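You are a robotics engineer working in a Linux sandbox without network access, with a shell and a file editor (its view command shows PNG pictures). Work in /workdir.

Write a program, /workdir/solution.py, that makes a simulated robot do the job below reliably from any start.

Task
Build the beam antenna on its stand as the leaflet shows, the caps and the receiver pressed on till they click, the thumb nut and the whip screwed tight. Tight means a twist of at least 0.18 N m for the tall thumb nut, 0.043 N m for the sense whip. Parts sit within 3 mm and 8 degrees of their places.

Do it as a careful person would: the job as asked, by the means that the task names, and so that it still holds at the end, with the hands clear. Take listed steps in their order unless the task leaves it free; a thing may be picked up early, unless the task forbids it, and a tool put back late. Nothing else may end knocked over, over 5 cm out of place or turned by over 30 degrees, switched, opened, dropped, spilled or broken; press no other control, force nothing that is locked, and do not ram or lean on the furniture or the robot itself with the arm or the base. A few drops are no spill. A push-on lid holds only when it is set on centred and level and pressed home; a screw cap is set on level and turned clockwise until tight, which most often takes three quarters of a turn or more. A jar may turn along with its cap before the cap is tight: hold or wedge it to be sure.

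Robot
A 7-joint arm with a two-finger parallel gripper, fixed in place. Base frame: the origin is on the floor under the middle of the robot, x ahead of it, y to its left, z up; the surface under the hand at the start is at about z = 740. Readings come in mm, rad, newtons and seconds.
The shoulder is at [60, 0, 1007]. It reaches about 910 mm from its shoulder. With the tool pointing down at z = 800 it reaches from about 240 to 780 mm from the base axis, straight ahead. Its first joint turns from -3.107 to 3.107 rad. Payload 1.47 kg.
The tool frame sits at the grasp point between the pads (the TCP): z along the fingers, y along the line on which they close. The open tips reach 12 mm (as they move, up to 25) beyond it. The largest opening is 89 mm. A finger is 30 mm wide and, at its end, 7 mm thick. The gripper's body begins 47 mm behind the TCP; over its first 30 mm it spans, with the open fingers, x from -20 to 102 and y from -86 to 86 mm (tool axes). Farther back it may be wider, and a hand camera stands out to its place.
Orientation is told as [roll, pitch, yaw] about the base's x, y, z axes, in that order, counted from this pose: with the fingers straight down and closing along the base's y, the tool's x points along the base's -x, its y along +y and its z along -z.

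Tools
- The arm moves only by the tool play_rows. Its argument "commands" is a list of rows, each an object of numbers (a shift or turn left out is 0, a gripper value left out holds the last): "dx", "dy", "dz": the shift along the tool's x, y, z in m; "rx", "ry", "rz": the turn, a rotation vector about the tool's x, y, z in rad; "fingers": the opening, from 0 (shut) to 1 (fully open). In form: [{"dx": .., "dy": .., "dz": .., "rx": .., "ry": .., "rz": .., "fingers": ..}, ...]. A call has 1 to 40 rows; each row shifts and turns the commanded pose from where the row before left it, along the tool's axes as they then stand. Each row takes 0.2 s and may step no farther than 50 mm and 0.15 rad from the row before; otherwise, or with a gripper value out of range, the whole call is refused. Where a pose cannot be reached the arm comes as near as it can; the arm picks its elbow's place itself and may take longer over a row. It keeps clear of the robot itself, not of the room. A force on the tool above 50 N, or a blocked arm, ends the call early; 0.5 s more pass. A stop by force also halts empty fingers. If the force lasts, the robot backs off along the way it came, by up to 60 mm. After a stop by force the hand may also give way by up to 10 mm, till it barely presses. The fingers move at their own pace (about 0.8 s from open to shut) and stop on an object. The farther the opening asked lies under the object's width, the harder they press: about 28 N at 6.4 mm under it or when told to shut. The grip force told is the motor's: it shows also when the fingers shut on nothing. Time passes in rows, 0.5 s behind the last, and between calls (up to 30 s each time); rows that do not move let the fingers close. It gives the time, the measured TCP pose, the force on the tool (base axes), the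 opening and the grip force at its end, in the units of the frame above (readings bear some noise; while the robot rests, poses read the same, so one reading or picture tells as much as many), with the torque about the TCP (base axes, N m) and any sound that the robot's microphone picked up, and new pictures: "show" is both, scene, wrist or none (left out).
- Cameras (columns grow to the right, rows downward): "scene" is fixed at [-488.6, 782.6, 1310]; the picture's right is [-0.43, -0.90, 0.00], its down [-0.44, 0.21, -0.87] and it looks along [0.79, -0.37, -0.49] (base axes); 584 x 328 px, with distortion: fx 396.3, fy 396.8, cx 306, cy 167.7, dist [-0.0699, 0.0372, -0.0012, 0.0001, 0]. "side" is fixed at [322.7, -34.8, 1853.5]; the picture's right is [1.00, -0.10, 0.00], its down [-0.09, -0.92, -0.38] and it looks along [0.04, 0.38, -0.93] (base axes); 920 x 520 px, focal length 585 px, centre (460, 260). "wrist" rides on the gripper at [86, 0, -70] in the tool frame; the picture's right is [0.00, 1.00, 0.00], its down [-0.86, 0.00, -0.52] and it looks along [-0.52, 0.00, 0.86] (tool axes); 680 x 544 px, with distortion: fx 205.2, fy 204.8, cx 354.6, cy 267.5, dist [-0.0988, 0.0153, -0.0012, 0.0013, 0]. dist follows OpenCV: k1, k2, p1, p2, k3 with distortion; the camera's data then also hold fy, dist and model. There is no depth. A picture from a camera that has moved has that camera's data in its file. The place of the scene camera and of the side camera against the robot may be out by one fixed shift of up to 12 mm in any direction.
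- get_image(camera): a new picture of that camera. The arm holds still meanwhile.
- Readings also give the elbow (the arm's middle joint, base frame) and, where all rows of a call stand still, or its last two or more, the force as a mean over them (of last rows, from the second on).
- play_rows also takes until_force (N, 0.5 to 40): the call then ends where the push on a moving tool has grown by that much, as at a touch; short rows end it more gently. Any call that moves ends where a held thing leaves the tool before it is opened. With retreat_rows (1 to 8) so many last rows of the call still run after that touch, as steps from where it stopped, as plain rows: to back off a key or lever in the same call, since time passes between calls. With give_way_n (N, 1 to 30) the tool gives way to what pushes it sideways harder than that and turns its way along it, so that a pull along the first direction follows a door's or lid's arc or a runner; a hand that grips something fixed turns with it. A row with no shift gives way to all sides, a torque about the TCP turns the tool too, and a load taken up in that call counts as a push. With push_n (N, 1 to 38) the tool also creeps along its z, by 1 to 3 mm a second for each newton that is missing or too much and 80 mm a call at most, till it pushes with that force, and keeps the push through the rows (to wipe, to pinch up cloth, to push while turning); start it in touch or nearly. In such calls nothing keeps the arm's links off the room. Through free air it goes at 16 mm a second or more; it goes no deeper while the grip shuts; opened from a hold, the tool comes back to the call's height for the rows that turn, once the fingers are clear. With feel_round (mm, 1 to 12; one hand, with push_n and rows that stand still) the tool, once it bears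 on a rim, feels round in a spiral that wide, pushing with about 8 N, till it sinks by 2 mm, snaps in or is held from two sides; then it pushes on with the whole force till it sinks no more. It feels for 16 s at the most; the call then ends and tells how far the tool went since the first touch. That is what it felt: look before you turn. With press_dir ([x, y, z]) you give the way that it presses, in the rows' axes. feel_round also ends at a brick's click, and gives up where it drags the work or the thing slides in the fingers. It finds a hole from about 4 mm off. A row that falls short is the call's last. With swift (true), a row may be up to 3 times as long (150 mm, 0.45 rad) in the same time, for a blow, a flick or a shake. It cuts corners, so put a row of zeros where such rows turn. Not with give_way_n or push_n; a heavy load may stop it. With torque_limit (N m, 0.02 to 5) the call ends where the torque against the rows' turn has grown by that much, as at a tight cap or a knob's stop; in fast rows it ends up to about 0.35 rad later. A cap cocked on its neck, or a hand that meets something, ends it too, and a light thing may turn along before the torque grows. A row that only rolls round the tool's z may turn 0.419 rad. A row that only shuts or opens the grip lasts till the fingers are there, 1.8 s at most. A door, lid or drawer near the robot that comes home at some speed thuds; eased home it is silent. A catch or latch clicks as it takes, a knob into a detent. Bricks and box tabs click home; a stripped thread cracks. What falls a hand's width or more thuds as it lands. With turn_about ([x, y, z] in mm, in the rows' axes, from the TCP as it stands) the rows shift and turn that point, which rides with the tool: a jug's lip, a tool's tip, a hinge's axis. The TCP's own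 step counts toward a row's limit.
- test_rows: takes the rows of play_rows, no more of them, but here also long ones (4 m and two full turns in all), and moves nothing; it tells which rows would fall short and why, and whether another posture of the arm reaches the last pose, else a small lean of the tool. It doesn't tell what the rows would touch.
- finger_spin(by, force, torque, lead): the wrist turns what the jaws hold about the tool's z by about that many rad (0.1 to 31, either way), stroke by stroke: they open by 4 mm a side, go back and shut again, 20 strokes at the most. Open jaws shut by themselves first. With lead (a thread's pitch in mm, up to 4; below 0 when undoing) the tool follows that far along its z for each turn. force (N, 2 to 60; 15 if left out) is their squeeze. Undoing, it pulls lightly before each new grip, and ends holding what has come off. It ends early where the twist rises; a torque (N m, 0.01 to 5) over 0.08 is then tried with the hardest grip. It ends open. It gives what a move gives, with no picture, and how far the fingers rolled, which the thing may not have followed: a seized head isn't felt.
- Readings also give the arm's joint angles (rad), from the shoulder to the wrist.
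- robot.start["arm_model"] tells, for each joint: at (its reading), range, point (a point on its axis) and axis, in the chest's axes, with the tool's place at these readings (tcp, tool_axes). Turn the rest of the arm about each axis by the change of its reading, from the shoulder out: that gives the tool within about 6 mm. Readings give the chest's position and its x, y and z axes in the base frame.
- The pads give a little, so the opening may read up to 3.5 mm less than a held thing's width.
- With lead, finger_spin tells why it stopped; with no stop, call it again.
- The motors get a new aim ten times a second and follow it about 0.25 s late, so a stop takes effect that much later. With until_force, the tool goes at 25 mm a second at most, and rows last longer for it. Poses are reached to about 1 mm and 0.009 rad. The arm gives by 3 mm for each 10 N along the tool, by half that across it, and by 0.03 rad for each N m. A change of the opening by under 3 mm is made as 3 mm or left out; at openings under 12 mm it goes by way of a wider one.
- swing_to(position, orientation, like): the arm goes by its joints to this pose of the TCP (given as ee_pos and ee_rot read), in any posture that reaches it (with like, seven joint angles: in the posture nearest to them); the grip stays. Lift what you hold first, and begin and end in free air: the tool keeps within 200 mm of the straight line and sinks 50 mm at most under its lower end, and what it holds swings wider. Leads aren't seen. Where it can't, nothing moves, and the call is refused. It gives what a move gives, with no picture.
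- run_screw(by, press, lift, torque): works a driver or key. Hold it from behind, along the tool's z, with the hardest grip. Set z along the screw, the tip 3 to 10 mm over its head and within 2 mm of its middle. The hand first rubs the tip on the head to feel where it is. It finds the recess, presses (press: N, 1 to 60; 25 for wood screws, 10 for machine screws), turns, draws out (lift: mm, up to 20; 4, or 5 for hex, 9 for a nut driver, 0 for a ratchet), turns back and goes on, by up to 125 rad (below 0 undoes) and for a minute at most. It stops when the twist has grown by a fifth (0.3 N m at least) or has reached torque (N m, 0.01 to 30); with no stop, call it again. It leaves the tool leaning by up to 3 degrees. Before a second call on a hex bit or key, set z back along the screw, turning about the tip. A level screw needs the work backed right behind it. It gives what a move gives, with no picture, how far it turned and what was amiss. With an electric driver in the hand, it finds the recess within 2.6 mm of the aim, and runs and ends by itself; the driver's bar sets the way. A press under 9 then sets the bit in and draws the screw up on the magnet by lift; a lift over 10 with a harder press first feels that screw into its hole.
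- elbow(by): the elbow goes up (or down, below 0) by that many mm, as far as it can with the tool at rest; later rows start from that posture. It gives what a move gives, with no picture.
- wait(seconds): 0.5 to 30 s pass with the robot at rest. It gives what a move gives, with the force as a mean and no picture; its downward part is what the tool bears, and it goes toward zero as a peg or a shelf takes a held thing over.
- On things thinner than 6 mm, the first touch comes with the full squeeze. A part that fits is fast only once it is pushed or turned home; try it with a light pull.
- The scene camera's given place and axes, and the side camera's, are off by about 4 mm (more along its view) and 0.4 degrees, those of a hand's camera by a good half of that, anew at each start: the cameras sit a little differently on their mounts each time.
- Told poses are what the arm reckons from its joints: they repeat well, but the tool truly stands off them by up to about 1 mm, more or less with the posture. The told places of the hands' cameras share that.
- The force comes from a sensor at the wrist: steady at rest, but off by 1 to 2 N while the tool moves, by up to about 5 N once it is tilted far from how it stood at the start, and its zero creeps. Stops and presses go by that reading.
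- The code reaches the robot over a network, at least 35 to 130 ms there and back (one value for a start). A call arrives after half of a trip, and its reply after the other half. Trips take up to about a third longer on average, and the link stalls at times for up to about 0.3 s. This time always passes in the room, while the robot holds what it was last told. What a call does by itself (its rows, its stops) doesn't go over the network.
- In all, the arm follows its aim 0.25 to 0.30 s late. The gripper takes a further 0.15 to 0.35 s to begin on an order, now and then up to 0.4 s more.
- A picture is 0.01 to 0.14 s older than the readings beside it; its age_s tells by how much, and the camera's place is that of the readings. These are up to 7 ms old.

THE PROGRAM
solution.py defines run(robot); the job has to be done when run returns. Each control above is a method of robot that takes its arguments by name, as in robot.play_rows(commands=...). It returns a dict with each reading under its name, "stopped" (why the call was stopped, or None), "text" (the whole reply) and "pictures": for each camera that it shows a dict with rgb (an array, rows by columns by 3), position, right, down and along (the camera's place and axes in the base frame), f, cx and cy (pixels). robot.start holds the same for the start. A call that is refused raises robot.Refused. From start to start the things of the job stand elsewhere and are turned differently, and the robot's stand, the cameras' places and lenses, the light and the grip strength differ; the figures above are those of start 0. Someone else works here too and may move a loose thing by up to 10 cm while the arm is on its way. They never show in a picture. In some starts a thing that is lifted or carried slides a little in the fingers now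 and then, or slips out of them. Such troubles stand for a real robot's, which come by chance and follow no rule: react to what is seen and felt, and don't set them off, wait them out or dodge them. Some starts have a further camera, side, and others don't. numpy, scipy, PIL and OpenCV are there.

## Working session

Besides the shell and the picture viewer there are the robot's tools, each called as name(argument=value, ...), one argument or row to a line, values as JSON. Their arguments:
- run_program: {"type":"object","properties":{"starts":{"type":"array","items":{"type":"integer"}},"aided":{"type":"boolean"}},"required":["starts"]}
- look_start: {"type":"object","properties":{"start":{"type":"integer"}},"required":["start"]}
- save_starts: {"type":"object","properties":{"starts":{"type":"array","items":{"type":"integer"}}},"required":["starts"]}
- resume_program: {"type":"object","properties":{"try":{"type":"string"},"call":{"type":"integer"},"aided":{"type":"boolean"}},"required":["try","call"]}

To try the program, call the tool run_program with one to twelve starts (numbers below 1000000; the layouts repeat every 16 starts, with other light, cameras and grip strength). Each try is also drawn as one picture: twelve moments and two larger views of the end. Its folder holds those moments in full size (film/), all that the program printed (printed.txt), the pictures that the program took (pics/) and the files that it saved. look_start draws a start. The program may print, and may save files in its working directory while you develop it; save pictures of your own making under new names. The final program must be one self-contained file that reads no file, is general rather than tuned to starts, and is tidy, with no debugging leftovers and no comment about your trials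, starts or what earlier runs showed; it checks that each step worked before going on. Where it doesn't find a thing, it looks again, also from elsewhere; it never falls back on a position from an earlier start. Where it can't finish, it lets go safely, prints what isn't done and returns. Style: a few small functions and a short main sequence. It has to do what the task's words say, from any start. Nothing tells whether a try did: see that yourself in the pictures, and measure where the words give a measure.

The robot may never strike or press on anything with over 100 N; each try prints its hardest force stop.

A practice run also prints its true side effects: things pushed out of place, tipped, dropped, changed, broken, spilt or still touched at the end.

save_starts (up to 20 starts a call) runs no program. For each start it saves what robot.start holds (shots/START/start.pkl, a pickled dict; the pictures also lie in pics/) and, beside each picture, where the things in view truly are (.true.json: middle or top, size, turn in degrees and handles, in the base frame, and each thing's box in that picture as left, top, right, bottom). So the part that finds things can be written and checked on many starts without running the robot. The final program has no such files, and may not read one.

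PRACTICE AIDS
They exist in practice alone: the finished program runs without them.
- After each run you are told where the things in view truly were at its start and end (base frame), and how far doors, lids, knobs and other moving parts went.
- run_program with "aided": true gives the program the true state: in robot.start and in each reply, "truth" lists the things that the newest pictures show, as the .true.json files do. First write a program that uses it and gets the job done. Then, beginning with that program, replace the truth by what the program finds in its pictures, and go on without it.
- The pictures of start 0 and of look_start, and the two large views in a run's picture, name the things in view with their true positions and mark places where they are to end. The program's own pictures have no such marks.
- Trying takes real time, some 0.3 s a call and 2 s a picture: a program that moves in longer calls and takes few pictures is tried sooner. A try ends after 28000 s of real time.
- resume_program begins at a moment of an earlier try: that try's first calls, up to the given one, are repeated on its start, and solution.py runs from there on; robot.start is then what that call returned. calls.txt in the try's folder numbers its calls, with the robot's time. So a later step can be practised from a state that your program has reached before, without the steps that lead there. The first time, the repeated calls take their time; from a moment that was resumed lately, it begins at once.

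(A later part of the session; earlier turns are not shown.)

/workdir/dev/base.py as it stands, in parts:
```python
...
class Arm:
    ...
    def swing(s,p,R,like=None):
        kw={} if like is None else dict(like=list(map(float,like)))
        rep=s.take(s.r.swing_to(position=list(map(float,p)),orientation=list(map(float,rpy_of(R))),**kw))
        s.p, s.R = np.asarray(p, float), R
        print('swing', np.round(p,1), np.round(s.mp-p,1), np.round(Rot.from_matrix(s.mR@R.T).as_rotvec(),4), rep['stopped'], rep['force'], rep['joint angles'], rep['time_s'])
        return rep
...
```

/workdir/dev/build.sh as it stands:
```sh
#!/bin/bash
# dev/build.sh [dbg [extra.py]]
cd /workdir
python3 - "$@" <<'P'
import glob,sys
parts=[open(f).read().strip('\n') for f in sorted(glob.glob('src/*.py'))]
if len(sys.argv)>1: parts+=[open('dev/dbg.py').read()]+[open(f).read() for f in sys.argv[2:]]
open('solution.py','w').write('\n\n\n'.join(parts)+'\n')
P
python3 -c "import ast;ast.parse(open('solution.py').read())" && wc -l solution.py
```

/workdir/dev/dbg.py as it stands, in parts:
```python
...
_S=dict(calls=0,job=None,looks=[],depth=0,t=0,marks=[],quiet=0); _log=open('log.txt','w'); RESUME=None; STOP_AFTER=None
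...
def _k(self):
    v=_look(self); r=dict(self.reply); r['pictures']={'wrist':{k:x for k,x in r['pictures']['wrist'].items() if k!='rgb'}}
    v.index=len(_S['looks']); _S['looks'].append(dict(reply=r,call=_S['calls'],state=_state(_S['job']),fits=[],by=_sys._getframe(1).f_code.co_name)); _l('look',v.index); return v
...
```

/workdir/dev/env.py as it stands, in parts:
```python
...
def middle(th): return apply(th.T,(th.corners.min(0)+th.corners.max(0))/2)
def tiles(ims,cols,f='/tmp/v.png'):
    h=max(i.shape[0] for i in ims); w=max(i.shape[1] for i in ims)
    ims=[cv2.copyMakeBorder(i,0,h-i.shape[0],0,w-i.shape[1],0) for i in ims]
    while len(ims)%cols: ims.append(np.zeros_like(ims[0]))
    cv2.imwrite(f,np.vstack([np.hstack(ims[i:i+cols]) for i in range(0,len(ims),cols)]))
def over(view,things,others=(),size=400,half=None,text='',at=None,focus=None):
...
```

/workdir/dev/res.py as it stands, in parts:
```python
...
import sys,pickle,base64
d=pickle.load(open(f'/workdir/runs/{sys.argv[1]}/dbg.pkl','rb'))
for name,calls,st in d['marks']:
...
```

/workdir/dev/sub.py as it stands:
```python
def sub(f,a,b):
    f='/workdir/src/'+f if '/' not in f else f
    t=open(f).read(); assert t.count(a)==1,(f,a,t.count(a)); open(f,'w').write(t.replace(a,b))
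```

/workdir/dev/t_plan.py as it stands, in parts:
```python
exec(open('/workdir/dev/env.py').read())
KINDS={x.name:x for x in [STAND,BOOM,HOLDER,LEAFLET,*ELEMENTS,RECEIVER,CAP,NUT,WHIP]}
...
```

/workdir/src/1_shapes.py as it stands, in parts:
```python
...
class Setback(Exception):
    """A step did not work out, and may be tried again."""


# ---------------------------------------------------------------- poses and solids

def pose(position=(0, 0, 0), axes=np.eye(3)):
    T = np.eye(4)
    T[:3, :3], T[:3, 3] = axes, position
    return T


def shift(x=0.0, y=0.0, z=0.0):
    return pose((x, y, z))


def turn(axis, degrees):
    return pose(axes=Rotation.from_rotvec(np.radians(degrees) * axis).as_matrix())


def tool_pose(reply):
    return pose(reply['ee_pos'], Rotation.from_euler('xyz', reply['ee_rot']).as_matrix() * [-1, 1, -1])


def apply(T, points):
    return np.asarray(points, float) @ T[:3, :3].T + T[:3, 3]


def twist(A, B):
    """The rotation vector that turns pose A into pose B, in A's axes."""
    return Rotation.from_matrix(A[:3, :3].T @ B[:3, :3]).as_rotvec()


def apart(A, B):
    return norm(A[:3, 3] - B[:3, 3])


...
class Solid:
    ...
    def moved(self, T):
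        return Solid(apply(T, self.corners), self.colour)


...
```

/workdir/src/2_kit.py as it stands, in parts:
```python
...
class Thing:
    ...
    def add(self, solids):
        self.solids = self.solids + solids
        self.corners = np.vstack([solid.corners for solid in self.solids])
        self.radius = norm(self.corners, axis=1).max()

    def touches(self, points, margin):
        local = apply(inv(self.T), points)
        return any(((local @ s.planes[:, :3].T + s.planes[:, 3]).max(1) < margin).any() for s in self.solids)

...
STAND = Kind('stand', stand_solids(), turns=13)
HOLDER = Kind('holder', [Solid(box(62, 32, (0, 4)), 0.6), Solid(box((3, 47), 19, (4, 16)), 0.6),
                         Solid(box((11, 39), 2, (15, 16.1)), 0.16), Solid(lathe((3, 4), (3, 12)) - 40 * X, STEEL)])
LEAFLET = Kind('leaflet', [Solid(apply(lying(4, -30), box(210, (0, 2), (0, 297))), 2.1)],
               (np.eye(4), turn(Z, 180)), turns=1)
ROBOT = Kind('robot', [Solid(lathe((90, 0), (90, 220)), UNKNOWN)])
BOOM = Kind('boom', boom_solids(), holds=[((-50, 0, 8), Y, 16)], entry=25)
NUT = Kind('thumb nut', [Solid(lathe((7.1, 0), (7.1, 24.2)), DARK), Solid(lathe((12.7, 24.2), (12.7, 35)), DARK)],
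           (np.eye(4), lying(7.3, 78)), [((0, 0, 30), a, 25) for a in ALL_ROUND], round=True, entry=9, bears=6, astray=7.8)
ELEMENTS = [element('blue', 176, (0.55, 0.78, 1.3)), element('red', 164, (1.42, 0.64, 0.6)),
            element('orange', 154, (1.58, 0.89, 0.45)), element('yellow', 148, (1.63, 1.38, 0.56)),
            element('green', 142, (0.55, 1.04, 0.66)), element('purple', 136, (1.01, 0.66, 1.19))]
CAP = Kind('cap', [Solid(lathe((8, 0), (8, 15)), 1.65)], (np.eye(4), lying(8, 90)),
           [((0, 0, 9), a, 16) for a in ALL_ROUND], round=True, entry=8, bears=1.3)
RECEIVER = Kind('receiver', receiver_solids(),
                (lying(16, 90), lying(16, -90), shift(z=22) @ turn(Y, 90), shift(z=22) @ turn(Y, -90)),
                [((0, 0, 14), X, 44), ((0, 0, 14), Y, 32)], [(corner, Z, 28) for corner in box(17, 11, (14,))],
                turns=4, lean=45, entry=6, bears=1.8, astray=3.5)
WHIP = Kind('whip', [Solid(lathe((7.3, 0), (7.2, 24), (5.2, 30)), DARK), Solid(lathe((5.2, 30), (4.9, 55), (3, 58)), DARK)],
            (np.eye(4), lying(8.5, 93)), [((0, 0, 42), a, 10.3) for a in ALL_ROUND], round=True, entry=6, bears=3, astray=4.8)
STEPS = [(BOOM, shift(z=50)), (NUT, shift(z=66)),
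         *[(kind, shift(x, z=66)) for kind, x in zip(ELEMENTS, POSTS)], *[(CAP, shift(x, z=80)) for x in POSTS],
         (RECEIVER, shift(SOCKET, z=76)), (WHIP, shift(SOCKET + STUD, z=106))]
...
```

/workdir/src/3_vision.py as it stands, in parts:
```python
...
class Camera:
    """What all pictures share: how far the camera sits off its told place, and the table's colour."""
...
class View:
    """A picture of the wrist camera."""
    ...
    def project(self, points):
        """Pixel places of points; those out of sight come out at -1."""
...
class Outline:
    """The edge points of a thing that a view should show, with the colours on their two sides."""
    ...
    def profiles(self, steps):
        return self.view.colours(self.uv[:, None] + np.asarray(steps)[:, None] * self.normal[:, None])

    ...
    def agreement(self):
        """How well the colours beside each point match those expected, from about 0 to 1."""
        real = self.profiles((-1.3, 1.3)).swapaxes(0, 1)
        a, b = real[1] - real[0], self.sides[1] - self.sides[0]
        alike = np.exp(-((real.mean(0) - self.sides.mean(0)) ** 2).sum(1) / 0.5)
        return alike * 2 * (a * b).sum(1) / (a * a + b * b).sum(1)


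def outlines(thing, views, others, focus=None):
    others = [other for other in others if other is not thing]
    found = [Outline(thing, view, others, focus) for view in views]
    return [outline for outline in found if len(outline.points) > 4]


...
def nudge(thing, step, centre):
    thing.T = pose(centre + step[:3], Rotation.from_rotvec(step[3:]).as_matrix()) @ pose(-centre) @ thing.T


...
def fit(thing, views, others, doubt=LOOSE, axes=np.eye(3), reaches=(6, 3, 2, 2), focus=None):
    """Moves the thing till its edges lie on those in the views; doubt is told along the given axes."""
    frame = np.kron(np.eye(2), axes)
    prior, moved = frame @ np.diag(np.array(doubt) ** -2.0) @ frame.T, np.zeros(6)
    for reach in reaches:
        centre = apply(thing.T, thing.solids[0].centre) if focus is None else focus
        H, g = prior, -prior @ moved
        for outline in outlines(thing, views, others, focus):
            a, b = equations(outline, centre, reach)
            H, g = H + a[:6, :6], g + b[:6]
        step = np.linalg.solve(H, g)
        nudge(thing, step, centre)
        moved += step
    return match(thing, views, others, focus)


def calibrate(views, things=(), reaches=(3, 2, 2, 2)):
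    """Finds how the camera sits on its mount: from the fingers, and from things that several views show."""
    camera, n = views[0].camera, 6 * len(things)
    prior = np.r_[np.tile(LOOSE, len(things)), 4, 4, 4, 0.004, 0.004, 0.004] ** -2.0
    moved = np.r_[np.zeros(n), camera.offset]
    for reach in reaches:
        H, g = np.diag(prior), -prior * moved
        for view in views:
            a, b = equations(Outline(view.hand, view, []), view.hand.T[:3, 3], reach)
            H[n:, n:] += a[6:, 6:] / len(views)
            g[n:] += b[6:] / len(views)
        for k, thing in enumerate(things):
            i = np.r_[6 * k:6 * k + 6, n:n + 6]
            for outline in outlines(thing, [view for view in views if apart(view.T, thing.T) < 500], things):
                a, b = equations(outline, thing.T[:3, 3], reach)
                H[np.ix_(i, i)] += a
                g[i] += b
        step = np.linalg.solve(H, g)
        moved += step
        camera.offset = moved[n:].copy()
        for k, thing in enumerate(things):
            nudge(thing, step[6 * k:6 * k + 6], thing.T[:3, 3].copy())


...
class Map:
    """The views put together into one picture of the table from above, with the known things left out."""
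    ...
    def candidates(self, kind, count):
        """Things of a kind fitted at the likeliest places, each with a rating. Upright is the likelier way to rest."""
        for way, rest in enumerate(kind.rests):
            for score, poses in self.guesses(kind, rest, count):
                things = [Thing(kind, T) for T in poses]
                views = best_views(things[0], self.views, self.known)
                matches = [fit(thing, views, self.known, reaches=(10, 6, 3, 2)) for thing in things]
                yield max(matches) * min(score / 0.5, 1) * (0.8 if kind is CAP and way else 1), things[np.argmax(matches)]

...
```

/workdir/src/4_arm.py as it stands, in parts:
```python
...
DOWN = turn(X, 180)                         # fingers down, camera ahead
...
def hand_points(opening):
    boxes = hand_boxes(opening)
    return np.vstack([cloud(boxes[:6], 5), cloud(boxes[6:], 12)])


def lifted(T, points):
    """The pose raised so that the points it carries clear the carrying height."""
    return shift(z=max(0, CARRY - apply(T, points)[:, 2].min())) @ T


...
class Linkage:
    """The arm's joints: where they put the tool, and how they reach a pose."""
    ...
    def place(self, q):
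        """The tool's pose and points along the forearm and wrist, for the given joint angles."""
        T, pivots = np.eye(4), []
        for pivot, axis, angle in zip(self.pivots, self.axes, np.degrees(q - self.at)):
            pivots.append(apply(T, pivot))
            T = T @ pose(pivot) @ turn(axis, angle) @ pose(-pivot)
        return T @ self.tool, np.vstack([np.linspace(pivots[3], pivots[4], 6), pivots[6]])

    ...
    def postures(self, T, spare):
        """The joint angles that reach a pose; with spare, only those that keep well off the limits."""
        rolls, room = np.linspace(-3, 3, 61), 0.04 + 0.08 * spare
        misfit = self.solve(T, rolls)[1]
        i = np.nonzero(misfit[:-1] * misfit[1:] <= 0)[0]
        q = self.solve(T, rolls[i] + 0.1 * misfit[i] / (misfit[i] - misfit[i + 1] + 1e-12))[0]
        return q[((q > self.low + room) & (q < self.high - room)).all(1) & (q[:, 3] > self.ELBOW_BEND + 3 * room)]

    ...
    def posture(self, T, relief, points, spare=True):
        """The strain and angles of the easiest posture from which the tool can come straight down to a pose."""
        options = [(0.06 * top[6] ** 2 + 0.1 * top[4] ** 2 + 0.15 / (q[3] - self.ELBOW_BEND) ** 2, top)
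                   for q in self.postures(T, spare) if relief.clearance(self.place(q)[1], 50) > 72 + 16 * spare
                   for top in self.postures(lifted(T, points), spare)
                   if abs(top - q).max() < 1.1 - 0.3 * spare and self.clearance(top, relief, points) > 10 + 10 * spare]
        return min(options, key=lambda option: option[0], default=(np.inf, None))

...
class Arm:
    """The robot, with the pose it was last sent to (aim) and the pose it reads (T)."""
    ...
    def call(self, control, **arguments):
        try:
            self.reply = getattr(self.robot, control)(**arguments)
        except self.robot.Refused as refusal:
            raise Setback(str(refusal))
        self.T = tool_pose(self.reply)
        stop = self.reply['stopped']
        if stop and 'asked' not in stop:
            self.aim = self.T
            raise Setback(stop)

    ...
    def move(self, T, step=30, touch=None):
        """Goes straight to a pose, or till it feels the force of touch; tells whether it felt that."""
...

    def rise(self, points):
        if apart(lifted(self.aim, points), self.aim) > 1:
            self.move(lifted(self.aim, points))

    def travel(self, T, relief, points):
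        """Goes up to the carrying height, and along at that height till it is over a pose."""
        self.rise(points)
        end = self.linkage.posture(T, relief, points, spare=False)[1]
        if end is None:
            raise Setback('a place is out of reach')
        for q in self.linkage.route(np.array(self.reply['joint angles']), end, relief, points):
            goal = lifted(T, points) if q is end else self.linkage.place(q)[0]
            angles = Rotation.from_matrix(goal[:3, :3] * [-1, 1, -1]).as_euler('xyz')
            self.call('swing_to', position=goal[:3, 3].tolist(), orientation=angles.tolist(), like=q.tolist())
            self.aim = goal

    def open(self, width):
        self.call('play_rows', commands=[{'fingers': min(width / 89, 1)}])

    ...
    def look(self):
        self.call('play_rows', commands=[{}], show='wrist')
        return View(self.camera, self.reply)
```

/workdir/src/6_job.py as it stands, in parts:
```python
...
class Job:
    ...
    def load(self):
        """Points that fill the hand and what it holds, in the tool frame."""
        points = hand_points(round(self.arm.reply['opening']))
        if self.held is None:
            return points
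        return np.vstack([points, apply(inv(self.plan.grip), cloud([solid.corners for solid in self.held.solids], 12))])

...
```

```bash
cd /workdir; cat > dev/dbglib.py <<'E'
exec(open('/workdir/dev/env.py').read())
from PIL import Image
KINDS={x.name:x for x in [ROBOT,STAND,BOOM,HOLDER,LEAFLET,*ELEMENTS,RECEIVER,CAP,NUT,WHIP]}
class Run:
    def __init__(s,name):
        s.dir=glob.glob(f'/workdir/runs/{name}*')[0]; s.d=pickle.load(open(s.dir+'/dbg.pkl','rb')); s.looks=s.d['looks']
        s.pics=sorted([f for f in glob.glob(s.dir+'/pics/*_wrist.png') if not os.path.basename(f).startswith('000')],key=lambda f:int(os.path.basename(f).split('_')[0]))[-len(s.looks):]
    def reply(s,i):
        r=dict(s.looks[i]['reply']); r['pictures']={'wrist':dict(r['pictures']['wrist'],rgb=np.array(Image.open(s.pics[i]).convert('RGB')))}; return r
    def camera(s):
        c=Camera(); c.offset,c.table=s.d['end']['offset'].copy(),s.d['end']['table']; return c
    def view(s,i,cam=None): return View(cam or s.camera(),s.reply(i))
    def things(s,i):
        st=s.looks[i]['state']; th=[Thing(KINDS[n],T.copy()) for n,T in st['things']]
        for a in th:
            if a.kind is STAND: a.add([x.moved(seat) for k,seat in STEPS[:16-st['left']] for x in k.solids])
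        return th
def raw(view,at,half,size=400,gain=0.55,text=''):
    c=view.project(np.array([at]))[0]; k=size/2/half
    M=np.array([[k,0,size/2-c[0]*k],[0,k,size/2-c[1]*k]])
    im=cv2.warpAffine((np.clip(view.image[:,:,::-1]*gain,0,1)**0.8*255).astype(np.uint8),M,(size,size),flags=cv2.INTER_CUBIC)
    cv2.putText(im,text,(4,14),0,0.45,(255,255,0),1); return im
E
cat > dev/see.py <<'E'
# dev/see.py RUN look[:fit] ... -> raw and overlay for each fit of these looks
exec(open('/workdir/dev/dbglib.py').read())
r=Run(sys.argv[1]); ims=[]
for a in sys.argv[2:]:
    i,*k=map(int,a.split(':')); v=r.view(i); fits=r.looks[i]['fits']
    for n,T0,T,rating in ([fits[k[0]]] if k else fits):
        th=r.things(i); me=min([t for t in th if t.kind.name==n],key=lambda t:apart(t.T,T0)); me.T=T; oth=[t for t in th if t is not me]
        os_=outlines(me,[v],oth); uv=os_[0].uv if os_ else np.array([[340.,260]]); half=max(np.ptp(uv,axis=0).max()/2+15,25); at=os_[0].points[norm(uv-(uv.min(0)+uv.max(0))/2,axis=1).argmin()] if os_ else T[:3,3]
        ims+=[raw(v,at,half,380,text=f'{i} {r.looks[i]["by"]}'),over(v,[me],oth,380,half,f'{n} {rating:.2f}',at)]
tiles(ims,4)
E
python3 dev/see.py 027 8 9; sed -n 150,200p runs/027_start1/log.txt | cut -c1-200 | grep -v "^ *41"; ls runs/027_start1/pics | head -8
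```

```text
  42  109.1          . play_ n1 o39 [6.3 436.5 1014.8] y96.9 t12.0 F [-0.2 -0.5  0.2] o 39.1 0.0
  43  111.5          . swing [267.9 360.9 954.5] y101.2 t8.3 F [ 0.2  0.2 -0.1] o 39.1 0.1 [ 1.06 -0.21  0.05  2.32 -0.14  0.96 -0.59]
  44  113.1          . swing [419.9 148.0 902.2] y106.7 t15.1 F [-0.1  0.1  0. ] o 39.1 0.1 [ 0.52 -0.14  0.    2.39 -0.31  0.97 -1.16]
  45  115.2          . play_ n3 [421.0 148.1 816.6] y106.7 t15.1 F [-0.4  0.1  0.5] o 39.1 0.0
  45  115.2          LOCATE thumb nut[430.2 115.4 747.3] y-163.3 t78.0
  46  116.0            . play_ n1 look [420.9 148.2 816.6] y106.8 t15.1 F [-0.4  0.3  0.3] o 39.1 0.1
  46  116.0            look 15
  46  116.0            fit locate thumb nut 0.76 [425.3 113.0 747.4] y-173.1 t78.0 moved [-4.92 -2.42  0.06] turned 9.8 TRUTH err [ 0.19 -1.02  0.  ] yaw -83.0 tilt 78
  46  116.0            cands thumb nut 0.40:[427.6 117.5 747.4] y-167.4 t78.0 0.18:[420.5 107.4 747.3] y167.6 t78.0
  47  117.7          . play_ n3 [421.6 145.6 817.5] y96.6 t22.3 F [-0.3  0.3  0.3] o 39.1 0.2
  48  120.2          . play_ n9 F4 [421.7 145.4 772.8] y96.6 t22.3 F [ 0.  -0.1  0.3] o 39.1 0.0
  49  121.4          . play_ n1 o0 [421.8 145.5 772.9] y96.8 t22.4 F [-0.1  0.3  0.2] o 25.1 27.8
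  49  121.4          plan width 25 grip [-0.0 18.2 37.3] y-90.0 t55.5 target [398.0 420.0 740.0] y150.0 t0.0
  49  121.4        CARRY
  50  123.2          . play_ n5 [421.3 145.9 908.5] y96.9 t22.4 F [ 0.1 -0.1 -0.1] o 25.1 27.5
  51  125.1          . swing [452.9 298.7 865.0] y82.8 t24.2 F [ 0.  -0.4  0.1] o 25.1 28.5 [ 0.56  0.05  0.07  2.46 -0.44  0.24 -0.36]
  52  125.1          . swing [452.9 298.7 865.0] y82.8 t24.2 F [ 0.  -0.4  0.1] o 25.1 28.5 [ 0.56  0.05  0.07  2.46 -0.44  0.24 -0.36] REFUSED
  52  125.1          SETBACK it found no way there; nothing moved
  52  125.1  LET_GO
  53  127.2    . play_ n2 [453.4 297.7 918.7] y82.8 t24.2 F [ 0.1 -0.1  0.3] o 25.1 27.6
  54  129.0    . swing [421.2 145.1 907.0] y96.9 t22.3 F [0.3 0.3 0. ] o 24.8 28.5 [ 0.52 -0.07  0.04  2.3  -0.39  1.11 -0.92]
  55  137.4    . play_ n34 F3 [421.1 144.3 772.0] y96.9 t22.3 F [-0.3  0.1  0.3] o 24.8 27.4
  55  137.4    RELEASE
  56  138.6      . play_ n1 o33 [421.1 144.4 772.0] y96.9 t22.3 F [-0.1 -0.2  0.2] o 32.9 0.1
  57  139.7      . play_ n2 [421.1 144.7 817.8] y96.9 t22.2 F [-0.2  0.2  0.6] o 32.9 0.0
  58  141.2    . play_ n3 [421.4 145.1 903.9] y97.0 t22.3 F [0.1 0.  0.5] o 32.9 0.0
  58  141.2  SURVEY
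000_scene.json
000_scene.png
000_side.json
000_side.png
000_wrist.json
000_wrist.png
003_wrist.json
003_wrist.png
```

View /tmp/v.png

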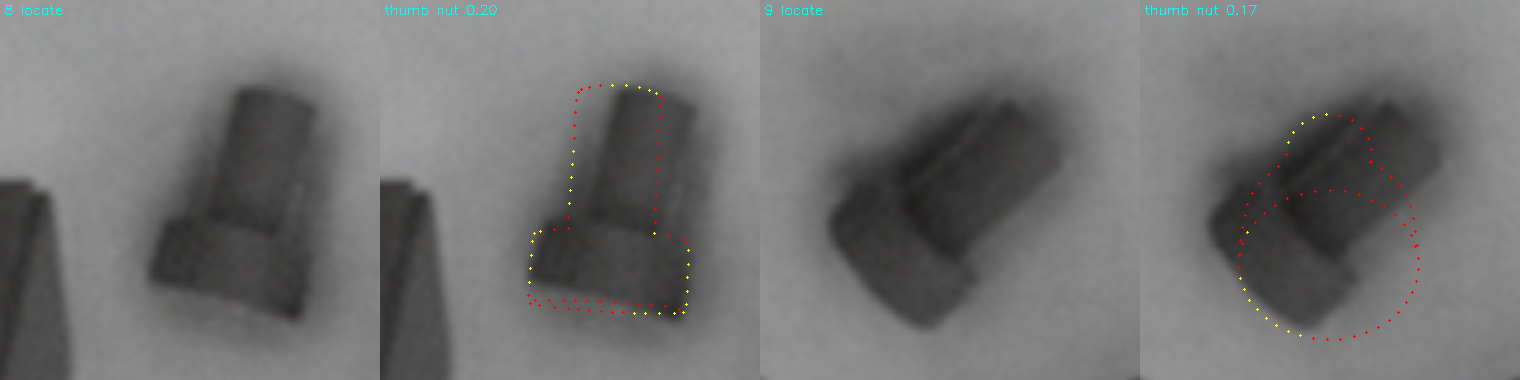

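```bash
cd /workdir; cat > /tmp/t.py <<'E'
exec(open('/workdir/dev/dbglib.py').read())
r=Run('027'); L=Linkage(r.d['start']); print(L.low,L.high)
for i in range(15,34):
    st=r.looks[i]['state']
    if st['grip'] is not None: g=st['grip']; break
T=shift(398,420,740)@turn(Z,150)@g; print(T)
pts=hand_points(25); print(L.postures(T,0)); print(L.postures(lifted(T,pts),0)); print(lifted(T,pts))
E
python3 /tmp/t.py; grep -B3 REFUSED runs/027_start1/log.txt | cut -c1-200
```

```text
[-3.05 -2.02 -3.05 -0.05 -3.05 -1.66 -3.05] [3.05 2.06 3.05 3.16 3.05 3.11 3.05]
[[  0.28   0.87   0.41 388.91]
 [  0.49  -0.5    0.71 404.26]
 [  0.82  -0.    -0.57 777.29]
 [  0.     0.     0.     1.  ]]
[[ 0.85  0.36  0.    2.37  2.83  0.57 -2.99]
 [ 0.75  0.68  0.    2.53 -0.28 -1.03 -0.02]]
[[ 0.9   0.04  0.    2.35  2.63  0.25 -2.72]
 [ 0.71  0.2   0.    2.64 -0.44 -0.69  0.15]]
[[  0.28   0.87   0.41 388.91]
 [  0.49  -0.5    0.71 404.26]
 [  0.82  -0.    -0.57 901.71]
 [  0.     0.     0.     1.  ]]
  49  121.4        CARRY
  50  123.2          . play_ n5 [421.3 145.9 908.5] y96.9 t22.4 F [ 0.1 -0.1 -0.1] o 25.1 27.5
  51  125.1          . swing [452.9 298.7 865.0] y82.8 t24.2 F [ 0.  -0.4  0.1] o 25.1 28.5 [ 0.56  0.05  0.07  2.46 -0.44  0.24 -0.36]
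  52  125.1          . swing [452.9 298.7 865.0] y82.8 t24.2 F [ 0.  -0.4  0.1] o 25.1 28.5 [ 0.56  0.05  0.07  2.46 -0.44  0.24 -0.36] REFUSED
--
  77  192.4        CARRY
  78  194.1          . play_ n5 [422.4 145.5 907.0] y95.2 t22.5 F [ 0.  -0.1 -0.2] o 24.5 27.9
  79  196.1          . swing [452.8 297.9 863.0] y81.7 t23.9 F [ 0.2 -0.5 -0.1] o 24.5 27.1 [ 0.62  0.05  0.02  2.46 -0.43  0.24 -0.35]
  80  196.1          . swing [452.8 297.9 863.0] y81.7 t23.9 F [ 0.2 -0.5 -0.1] o 24.5 27.1 [ 0.62  0.05  0.02  2.46 -0.43  0.24 -0.35] REFUSED
--
 105  264.0        CARRY
 106  265.8          . play_ n5 [422.1 144.0 908.7] y95.0 t22.5 F [-0.1 -0.3  0.1] o 24.5 27.9
 107  267.7          . swing [450.7 297.9 864.7] y81.9 t24.0 F [-0.4 -0.5 -0.4] o 24.5 28.1 [ 0.63  0.04  0.01  2.47 -0.43  0.24 -0.36]
 108  267.7          . swing [450.7 297.9 864.7] y81.9 t24.0 F [-0.4 -0.5 -0.4] o 24.5 28.1 [ 0.63  0.04  0.01  2.47 -0.43  0.24 -0.36] REFUSED
--
 134  337.3          plan width 25 grip [-0.0 16.4 38.0] y-90.0 t63.0 target [396.0 420.0 740.0] y60.0 t0.0
 134  337.3        CARRY
 135  339.0          . play_ n5 [420.8 144.5 906.5] y104.5 t15.0 F [ 0.   0.  -0.2] o 25.7 28.1
 136  339.0          . swing [420.8 144.5 906.5] y104.5 t15.0 F [ 0.   0.  -0.2] o 25.7 28.1 [ 0.49 -0.14  0.02  2.38 -0.3   0.99 -1.14] REFUSED
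```

```bash
cd /workdir; cat > /tmp/x.py <<'E'
def run(robot):
    arm=Arm(robot); L=arm.linkage; _S['job']=None
    def ang(T): return Rotation.from_matrix(T[:3,:3]*[-1,1,-1]).as_euler('xyz').tolist()
    def rows(T):
        way=(inv(arm.T)@T)[:3,3]/1000; sp=twist(arm.T,T)
        return [dict(dx=way[0],dy=way[1],dz=way[2],rx=sp[0],ry=sp[1],rz=sp[2])]
    home=shift(500,0,950)@DOWN
    arm.call('swing_to',position=[500,0,950],orientation=ang(home),like=L.postures(home,0)[0].tolist())
    for r in (480,540,600):
      for p in (30,45,60):
        T=shift(r,0,920)@DOWN@turn(Y,p); qs=L.postures(T,0)
        q=qs[np.argmin(abs(qs[:,6]))]
        t=robot.test_rows(commands=rows(T))['text']
        try:
            arm.call('swing_to',position=T[:3,3].tolist(),orientation=ang(T),like=q.tolist()); res=np.array(arm.reply['joint angles'])
            arm.call('swing_to',position=[500,0,950],orientation=ang(home),like=L.postures(home,0)[0].tolist())
        except Setback as e: res='REFUSED'
        print(r,p,q,res,t[:200].replace('\n',' '))
E
dev/build.sh dbg /tmp/x.py
```

```text
1276 solution.py
```

run_program(
  starts=[1],
  aided=true,
)

```text
start 1: the program ran to its end; ended at 48 s after 28 calls; force stops 0; side effects: none; picture: runs/028_start1/film.png
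truly, at the start (base frame, mm): antenna boom middle [343.0, 107.0, 759.0], turned -91.0 degrees; blue antenna element middle [508.0, -281.0, 747.0], turned -180.0 degrees; red antenna element middle [277.0, -250.0, 747.0], turned 170.0 degrees; orange antenna element middle [388.0, -24.0, 747.0], turned -1.0 degrees; yellow antenna element middle [593.0, -312.0, 747.0], turned -140.0 degrees; green antenna element middle [549.0, -103.0, 747.0], turned -63.0 degrees; purple antenna element middle [390.0, -250.0, 747.0], turned -18.0 degrees; tall thumb nut middle [423.0, 131.0, 751.0], turned -83.0 degrees; push cap middle [516.0, 228.0, 747.0], turned 87.0 degrees; push cap middle [285.0, 91.0, 747.0], turned -78.0 degrees; push cap middle [390.0, 280.0, 747.0], turned -149.0 degrees; push cap middle [525.0, 296.0, 747.0], turned 83.0 degrees; push cap middle [448.0, 282.0, 747.0], turned -142.0 degrees; push cap middle [726.0, 323.0, 747.0], turned -9.0 degrees; signal receiver middle [483.0, 519.0, 756.0], turned 52.0 degrees; sense whip middle [303.0, 363.0, 747.0], turned 159.0 degrees
truly, at the end (base frame, mm): antenna boom middle [343.0, 107.0, 759.0], turned -91.0 degrees; blue antenna element middle [508.0, -281.0, 747.0], turned -180.0 degrees; red antenna element middle [277.0, -250.0, 747.0], turned 170.0 degrees; orange antenna element middle [388.0, -24.0, 747.0], turned -1.0 degrees; yellow antenna element middle [593.0, -312.0, 747.0], turned -140.0 degrees; green antenna element middle [549.0, -103.0, 747.0], turned -63.0 degrees; purple antenna element middle [390.0, -250.0, 747.0], turned -18.0 degrees; tall thumb nut middle [423.0, 131.0, 751.0], turned -83.0 degrees; push cap middle [516.0, 228.0, 747.0], turned 87.0 degrees; push cap middle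 [285.0, 91.0, 747.0], turned -78.0 degrees; push cap middle [390.0, 280.0, 747.0], turned -149.0 degrees; push cap middle [525.0, 296.0, 747.0], turned 83.0 degrees; push cap middle [448.0, 282.0, 747.0], turned -142.0 degrees; push cap middle [726.0, 323.0, 747.0], turned -9.0 degrees; signal receiver middle [483.0, 519.0, 756.0], turned 52.0 degrees; sense whip middle [303.0, 363.0, 747.0], turned 159.0 degrees
480 30 [-0.   -0.36 -0.    2.78  0.    0.21 -0.  ] [-0.02 -0.37  0.02  2.78  0.03  0.2  -0.03] every row is in reach
480 45 [-0.   -0.32 -0.    2.95 -0.   -0.27  0.  ] [-0.   -0.33  0.02  2.95  0.03 -0.27 -0.01] every row is in reach
480 60 [-0.   -0.06 -0.    3.03 -0.   -0.88  0.  ] [ 0.03 -0.06 -0.03  3.04 -0.01 -0.88 -0.  ] every row is in reach
540 30 [-0.   -0.15 -0.    2.58  0.    0.19 -0.  ] [-0.   -0.15  0.    2.58  0.01  0.19 -0.01] every row is in reach
540 45 [-0.   -0.11 -0.    2.75 -0.   -0.29  0.  ] [-0.04 -0.11  0.03  2.75 -0.03 -0.29  0.02] every row is in reach
540 60 [-0.    0.08 -0.    2.83 -0.   -0.83  0.  ] [ 0.03  0.08 -0.03  2.83  0.   -0.82  0.  ] every row is in reach
600 30 [-0.    0.04 -0.    2.37  0.    0.21 -0.  ] [ 0.03  0.04 -0.03  2.36  0.    0.22 -0.  ] every row is in reach
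600 45 [-0.    0.06 -0.    2.55 -0.   -0.25  0.  ] [ 0.02  0.06 -0.03  2.54 -0.03 -0.24  0.03] every row is in reach
600 60 [-0.    0.21 -0.    2.63 -0.   -0.75  0.  ] [-0.06  0.21  0.06  2.63  0.01 -0.74 -0.02] every row is in reach
```

```bash
cd /workdir; cat > /tmp/x.py <<'E'
def run(robot):
    def ang(T): return Rotation.from_matrix(T[:3,:3]*[-1,1,-1]).as_euler('xyz').tolist()
    def rows(A,T):
        way=(inv(A)@T)[:3,3]/1000; sp=twist(A,T)
        return [dict(dx=way[0],dy=way[1],dz=way[2],rx=sp[0],ry=sp[1],rz=sp[2])]
    A=tool_pose(robot.start); q0=robot.start['joint angles']
    T=pose([388.91,404.26,901.71],Rotation.from_matrix([[.28,.87,.41],[.49,-.5,.71],[.82,0,-.57]]).as_matrix())
    print(robot.test_rows(commands=rows(A,T))['text'][:400])
    q=[0.71,0.2,0,2.64,-0.44,-0.69,0.15]
    for name,G,like in (('like',T,q),('nolike',T,None),('high',shift(z=60)@T,q),('out',shift(30,30,0)@T,q)):
        try:
            r=robot.swing_to(position=G[:3,3].tolist(),orientation=ang(G),**({'like':like} if like else {})); print(name,r['joint angles'],r['stopped'])
            robot.swing_to(position=A[:3,3].tolist(),orientation=ang(A),like=q0)
        except robot.Refused as e: print(name,'REFUSED',e)
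E
dev/build.sh dbg /tmp/x.py
```

```text
1272 solution.py
```

resume_program(
  try="027_start1",
  call=51,
  aided=true,
)

```text
start 1: the program ran to its end; ended at 135 s after 7 calls; force stops 0; side effects: ya knob is still touched; picture: runs/029_start1/film.png
truly, at the start (base frame, mm): antenna boom middle [343.0, 107.0, 759.0], turned -91.0 degrees; blue antenna element middle [508.0, -281.0, 747.0], turned -180.0 degrees; red antenna element middle [277.0, -250.0, 747.0], turned 170.0 degrees; orange antenna element middle [388.0, -24.0, 747.0], turned -1.0 degrees; yellow antenna element middle [593.0, -312.0, 747.0], turned -140.0 degrees; green antenna element middle [549.0, -103.0, 747.0], turned -63.0 degrees; purple antenna element middle [390.0, -250.0, 747.0], turned -18.0 degrees; tall thumb nut middle [423.0, 131.0, 751.0], turned -83.0 degrees; push cap middle [516.0, 228.0, 747.0], turned 87.0 degrees; push cap middle [285.0, 91.0, 747.0], turned -78.0 degrees; push cap middle [390.0, 280.0, 747.0], turned -149.0 degrees; push cap middle [525.0, 296.0, 747.0], turned 83.0 degrees; push cap middle [448.0, 282.0, 747.0], turned -142.0 degrees; push cap middle [726.0, 323.0, 747.0], turned -9.0 degrees; signal receiver middle [483.0, 519.0, 756.0], turned 52.0 degrees; sense whip middle [303.0, 363.0, 747.0], turned 159.0 degrees
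truly, at the end (base frame, mm): antenna boom middle [343.0, 107.0, 759.0], turned -91.0 degrees; blue antenna element middle [508.0, -281.0, 747.0], turned -180.0 degrees; red antenna element middle [277.0, -250.0, 747.0], turned 170.0 degrees; orange antenna element middle [388.0, -24.0, 747.0], turned -1.0 degrees; yellow antenna element middle [593.0, -312.0, 747.0], turned -140.0 degrees; green antenna element middle [549.0, -103.0, 747.0], turned -63.0 degrees; purple antenna element middle [390.0, -250.0, 747.0], turned -18.0 degrees; tall thumb nut middle [461.0, 297.0, 841.0], turned -112.0 degrees; push cap middle [516.0, 228.0, 747.0], turned 87.0 degrees; push cap middle [285.0, 91.0, 747.0], turned -78.0 degrees; push cap middle [390.0, 280.0, 747.0], turned -149.0 degrees; push cap middle [525.0, 296.0, 747.0], turned 83.0 degrees; push cap middle [448.0, 282.0, 747.0], turned -142.0 degrees; push cap middle [726.0, 323.0, 747.0], turned -9.0 degrees; signal receiver middle [483.0, 519.0, 756.0], turned 52.0 degrees; sense whip middle [303.0, 363.0, 747.0], turned 159.0 degrees
every row is in reach
like REFUSED it found no way there; nothing moved
nolike [0.038, 0.25, 0.737, 2.663, -0.23, -0.642, -0.117] None
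high REFUSED it found no way there; nothing moved
out [0.651, 0.288, 0.066, 2.491, -0.456, -0.623, 0.168] None
```

```bash
cd /workdir; cat > /tmp/x.py <<'E'
def run(robot):
    def ang(T): return Rotation.from_matrix(T[:3,:3]*[-1,1,-1]).as_euler('xyz').tolist()
    A=tool_pose(robot.start); q0=robot.start['joint angles']
    T=pose([388.91,404.26,901.71],Rotation.from_matrix([[.28,.87,.41],[.49,-.5,.71],[.82,0,-.57]]).as_matrix())
    q=np.array([0.71,0.2,0,2.64,-0.44,-0.69,0.15]); n=np.array([-1,0,1,0,0.25,0,-.3])
    for name,G,like in (('+.1',T,q+.1*n),('-.1',T,q-.1*n),('+.3',T,q+.3*n),('-.3',T,q-.3*n),('q0',T,np.array(q0)),('again',T,q)):
        try:
            r=robot.swing_to(position=G[:3,3].tolist(),orientation=ang(G),like=like.tolist()); print(name,r['joint angles'],r['stopped'])
            robot.swing_to(position=A[:3,3].tolist(),orientation=ang(A),like=q0)
        except robot.Refused as e: print(name,'REFUSED',e)
    r=robot.play_rows(commands=[{}]); robot.start.update(r); A=tool_pose(r)
    way,spin=T[:3,3]-A[:3,3],twist(A,T); n=12
    axes = [A[:3, :3] @ Rotation.from_rotvec(spin * i / n).as_matrix() for i in range(n)]
    rows = [dict(zip(('dx', 'dy', 'dz', 'rx', 'ry', 'rz'), (np.r_[way @ R / 1000, spin] / n).tolist())) for R in axes]
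    r=robot.play_rows(commands=rows); print(r['joint angles'],r['ee_pos'],r['stopped'])
    try: r=robot.swing_to(position=T[:3,3].tolist(),orientation=ang(T),like=q.tolist()); print(r['joint angles'])
    except robot.Refused as e: print('REFUSED',e)
E
dev/build.sh dbg /tmp/x.py
```

```text
1275 solution.py
```

resume_program(
  try="027_start1",
  call=51,
  aided=true,
)

```text
start 1: the program ran to its end; ended at 134 s after 10 calls; force stops 0; side effects: ya knob is still touched; picture: runs/030_start1/film.png
truly, at the start (base frame, mm): antenna boom middle [343.0, 107.0, 759.0], turned -91.0 degrees; blue antenna element middle [508.0, -281.0, 747.0], turned -180.0 degrees; red antenna element middle [277.0, -250.0, 747.0], turned 170.0 degrees; orange antenna element middle [388.0, -24.0, 747.0], turned -1.0 degrees; yellow antenna element middle [593.0, -312.0, 747.0], turned -140.0 degrees; green antenna element middle [549.0, -103.0, 747.0], turned -63.0 degrees; purple antenna element middle [390.0, -250.0, 747.0], turned -18.0 degrees; tall thumb nut middle [423.0, 131.0, 751.0], turned -83.0 degrees; push cap middle [516.0, 228.0, 747.0], turned 87.0 degrees; push cap middle [285.0, 91.0, 747.0], turned -78.0 degrees; push cap middle [390.0, 280.0, 747.0], turned -149.0 degrees; push cap middle [525.0, 296.0, 747.0], turned 83.0 degrees; push cap middle [448.0, 282.0, 747.0], turned -142.0 degrees; push cap middle [726.0, 323.0, 747.0], turned -9.0 degrees; signal receiver middle [483.0, 519.0, 756.0], turned 52.0 degrees; sense whip middle [303.0, 363.0, 747.0], turned 159.0 degrees
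truly, at the end (base frame, mm): antenna boom middle [343.0, 107.0, 759.0], turned -91.0 degrees; blue antenna element middle [508.0, -281.0, 747.0], turned -180.0 degrees; red antenna element middle [277.0, -250.0, 747.0], turned 170.0 degrees; orange antenna element middle [388.0, -24.0, 747.0], turned -1.0 degrees; yellow antenna element middle [593.0, -312.0, 747.0], turned -140.0 degrees; green antenna element middle [549.0, -103.0, 747.0], turned -63.0 degrees; purple antenna element middle [390.0, -250.0, 747.0], turned -18.0 degrees; tall thumb nut middle [397.0, 420.0, 882.0], turned -118.0 degrees; push cap middle [516.0, 228.0, 747.0], turned 87.0 degrees; push cap middle [285.0, 91.0, 747.0], turned -78.0 degrees; push cap middle [390.0, 280.0, 747.0], turned -149.0 degrees; push cap middle [525.0, 296.0, 747.0], turned 83.0 degrees; push cap middle [448.0, 282.0, 747.0], turned -142.0 degrees; push cap middle [726.0, 323.0, 747.0], turned -9.0 degrees; signal receiver middle [483.0, 519.0, 756.0], turned 52.0 degrees; sense whip middle [303.0, 363.0, 747.0], turned 159.0 degrees
+.1 REFUSED it found no way there; nothing moved
-.1 REFUSED it found no way there; nothing moved
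+.3 REFUSED it found no way there; nothing moved
-.3 REFUSED it found no way there; nothing moved
q0 [-0.075, 0.278, 0.878, 2.667, -0.152, -0.634, -0.206] None
again REFUSED it found no way there; nothing moved
[0.449, 0.049, 0.454, 2.344, 2.667, 0.229, -2.782] [388.0, 404.6, 901.6] None
REFUSED it found no way there; nothing moved
```

```bash
cd /workdir; cat > /tmp/e.py <<'E'
exec(open('dev/sub.py').read())
sub('4_arm.py',"(q[:, 3] > self.ELBOW_BEND + 3 * room)]","(q[:, 3] > self.ELBOW_BEND + 2 * room)]")
sub('4_arm.py',"""        options = [(0.06 * top[6] ** 2 + 0.1 * top[4] ** 2 + 0.15 / (q[3] - self.ELBOW_BEND) ** 2, top)
""","""        options = [(0.06 * top[6] ** 2 + 0.1 * top[4] ** 2 + max(-top[5], 0) + 0.15 / (q[3] - self.ELBOW_BEND) ** 2, top)
""")
sub('4_arm.py',"""            goal = lifted(T, points) if q is end else self.linkage.place(q)[0]
            angles = Rotation.from_matrix(goal[:3, :3] * [-1, 1, -1]).as_euler('xyz')
            self.call('swing_to', position=goal[:3, 3].tolist(), orientation=angles.tolist(), like=q.tolist())
            self.aim = goal
""","""            goal = lifted(T, points) if q is end else self.linkage.place(q)[0]
            try:
                self.swing(goal, q)
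            except Refusal:
                self.swing(goal, self.reply['joint angles'])
""")
sub('4_arm.py',"""    def rise(self, points):""","""    def swing(self, T, posture):
        angles = Rotation.from_matrix(T[:3, :3] * [-1, 1, -1]).as_euler('xyz')
        self.call('swing_to', position=T[:3, 3].tolist(), orientation=angles.tolist(), like=list(map(float, posture)))
        self.aim = T

    def rise(self, points):""")
sub('4_arm.py',"raise Setback(str(refusal))","raise Refusal(str(refusal))")
sub('1_shapes.py','''may be tried again."""
''','''may be tried again."""


class Refusal(Setback):
    """The robot would not make a move."""
''')
sub('3_vision.py',"(0.8 if kind is CAP and way else 1)","(0.65 if kind is CAP and way else 1)")
sub('3_vision.py',"""def calibrate(""",'''def search(thing, views, others):
    """Fits a thing on the table from several starts around its pose, as its shadow may catch a single fit."""
    best = fit(thing, views, others, reaches=(10, 6, 3, 2))
    for angle, spin in zip(range(0, 1620, 135), (0, 0.25, -0.25) * 4):
        if best < 0.65:
            trial = Thing(thing.kind, thing.T)
            nudge(trial, np.r_[5 * turn(Z, angle)[:3, 0], spin * min(25 / thing.radius, 1) * Z], thing.middle())
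            rating = fit(trial, views, others, reaches=(10, 6, 3, 2))
            if rating > best:
                best, thing.T = rating, trial.T
    return best


def calibrate(''')
sub('3_vision.py',"centre = apply(thing.T, thing.solids[0].centre) if focus is None else focus","centre = thing.middle() if focus is None else focus")
sub('2_kit.py',"""    def touches(""","""    def middle(self):
        return apply(self.T, (self.corners.min(0) + self.corners.max(0)) / 2)

    def touches(""")
E
python3 /tmp/e.py
cat > /tmp/t.py <<'E'
exec(open('/workdir/dev/dbglib.py').read())
r=Run('027'); ims=[]
for i in range(len(r.looks)):
    if r.looks[i]['by']!='locate': continue
    v=r.view(i); th=r.things(i); me=[t for t in th if t.kind is NUT][0]; oth=[t for t in th if t is not me]
    t0=time.time(); res=[(search(me,[v],oth),me)]; t1=time.time()
    for rt,c in Map([v],me.T[:3,3],160,oth).candidates(NUT,2): res.append((search(c,[v],oth),c))
    print(i,[(round(a,2),t.middle().round(1),round(t.T[2,2],1)) for a,t in res],t1-t0,time.time()-t1)
E
python3 /tmp/t.py
```

```text
8 [(np.float64(0.34), array([423.4, 129.1, 750.5]), np.float64(0.2)), (np.float64(0.31), array([424.3, 131.1, 757.5]), np.float64(1.0)), (np.float64(0.32), array([424.4, 124.9, 757.4]), np.float64(1.0)), (np.float64(0.21), array([424.9, 132. , 750.9]), np.float64(0.2)), (np.float64(0.2), array([419.2, 151.8, 751. ]), np.float64(0.2))] 0.18070125579833984 0.9557058811187744
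9 [(np.float64(0.25), array([430. , 129.6, 757.5]), np.float64(1.0)), (np.float64(0.2), array([425.9, 141.8, 757.5]), np.float64(1.0)), (np.float64(0.25), array([430. , 129.4, 757.4]), np.float64(1.0)), (np.float64(0.34), array([420. , 133.8, 751. ]), np.float64(0.2)), (np.float64(0.38), array([423.6, 130.3, 751. ]), np.float64(0.2))] 0.2575113773345947 1.2470703125
15 [(np.float64(0.75), array([423.2, 130. , 751. ]), np.float64(0.2)), (np.float64(0.2), array([420. , 151.2, 757.4]), np.float64(1.0)), (np.float64(0.19), array([425.2, 145. , 757.7]), np.float64(1.0)), (np.float64(0.76), array([423.2, 130.1, 751.1]), np.float64(0.2)), (np.float64(0.75), array([423.2, 129.5, 750.9]), np.float64(0.2))] 0.020554065704345703 0.8144190311431885
21 [(np.float64(0.76), array([424.6, 129.4, 751. ]), np.float64(0.2)), (np.float64(0.17), array([428.1, 143.6, 757.6]), np.float64(1.0)), (np.float64(0.18), array([426.4, 144. , 757.5]), np.float64(1.0)), (np.float64(0.78), array([424.4, 130. , 751. ]), np.float64(0.2)), (np.float64(0.76), array([424.6, 129.4, 751. ]), np.float64(0.2))] 0.012253761291503906 0.5560574531555176
27 [(np.float64(0.78), array([423.9, 128.5, 750.8]), np.float64(0.2)), (np.float64(0.18), array([428.1, 143.7, 757.5]), np.float64(1.0)), (np.float64(0.13), array([430.9, 134.9, 757.7]), np.float64(1.0)), (np.float64(0.77), array([424. , 128.6, 750.8]), np.float64(0.2)), (np.float64(0.78), array([423.9, 128.7, 750.9]), np.float64(0.2))] 0.012909412384033203 0.560783863067627
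33 [(np.float64(0.74), array([423.9, 127.8, 750.9]), np.float64(0.2)), (np.float64(0.2), array([419.5, 147.7, 757.3]), np.float64(1.0)), (np.float64(0.13), array([432.5, 133.3, 757.7]), np.float64(1.0)), (np.float64(0.77), array([423.5, 127.9, 751. ]), np.float64(0.2)), (np.float64(0.77), array([423.5, 127.7, 750.9]), np.float64(0.2))] 0.012755155563354492 0.5954701900482178
```

```bash
cd /workdir; cat > /tmp/t.py <<'E'
exec(open('/workdir/dev/dbglib.py').read())
r=Run('027'); ims=[]
T=[f[2] for f in r.looks[15]['fits']][0]
for i in (8,9,15):
    v=r.view(i); th=r.things(i); me=[t for t in th if t.kind is NUT][0]; oth=[t for t in th if t is not me]
    me.T=T.copy(); rt=fit(me,[v],oth,reaches=(2,2,2)); o=Outline(me,v,oth); real=o.profiles((-1.3,1.3)).mean(2)
    print(i,rt); print(np.c_[np.sort(real,1),np.sort(o.sides.mean(2).T,1),o.agreement()][::6])
    ims+=[cv2.resize((np.clip(v.image[:,:,::-1]*0.55,0,1)**0.8*255).astype(np.uint8),(500,400)),over(v,[me],oth,400,text=f'{rt:.2f}')]
tiles(ims,4)
E
python3 /tmp/t.py
```

```text
8 0.3292686752236064
[[ 0.31  0.35  0.24  0.74  0.13]
 [ 0.39  0.46  0.24  0.72  0.29]
 [ 0.27  0.32  0.24  0.74  0.16]
 [ 0.27  0.53  0.24  0.72  0.8 ]
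 [ 0.41  0.61  0.35  0.75  0.8 ]
 [ 0.35  0.55  0.24  0.75  0.67]
 [ 0.36  0.63  0.24  0.75  0.83]
 [ 0.54  0.56  0.19  0.69  0.08]
 [ 0.25  0.53  0.24  0.75  0.8 ]
 [ 0.32  0.53  0.19  0.33 -0.78]
 [ 0.5   0.55  0.19  0.69  0.18]
 [ 0.38  0.57  0.19  0.35 -0.78]
 [ 0.22  0.32  0.3   0.78  0.26]]
9 0.3740043455059342
[[ 0.47  0.57  0.33  0.72  0.5 ]
 [ 0.33  0.51  0.3   0.76  0.63]
 [ 0.39  0.56  0.3   0.75  0.67]
 [ 0.14  0.21  0.18  0.73 -0.15]
 [ 0.25  0.31  0.18  0.71  0.17]
 [ 0.31  0.41  0.33  0.68  0.47]
 [ 0.43  0.54  0.33  0.76  0.47]
 [ 0.31  0.52  0.18  0.73  0.65]
 [ 0.23  0.33  0.11  0.33 -0.75]
 [ 0.38  0.6   0.3   0.79  0.72]
 [ 0.26  0.33  0.11  0.72  0.21]
 [ 0.26  0.31  0.11  0.74  0.14]
 [ 0.41  0.63  0.11  0.79  0.57]
 [ 0.37  0.74  0.35  0.83  0.96]
 [ 0.31  0.66  0.35  0.83  0.89]
 [ 0.21  0.23  0.11  0.3   0.24]]
15 0.7549156322301397
[[0.4  0.68 0.3  0.76 0.89]
 [0.38 0.89 0.35 0.81 0.98]
 [0.43 0.69 0.24 0.8  0.76]
 [0.27 0.56 0.19 0.79 0.76]
 [0.24 0.4  0.19 0.73 0.49]
 [0.23 0.37 0.19 0.7  0.46]
 [0.25 0.33 0.19 0.33 0.84]
 [0.43 0.76 0.24 0.81 0.84]
 [0.36 0.73 0.3  0.81 0.94]
 [0.24 0.66 0.19 0.83 0.9 ]
 [0.24 0.34 0.19 0.33 0.96]
 [0.35 0.8  0.33 0.85 0.99]]
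```

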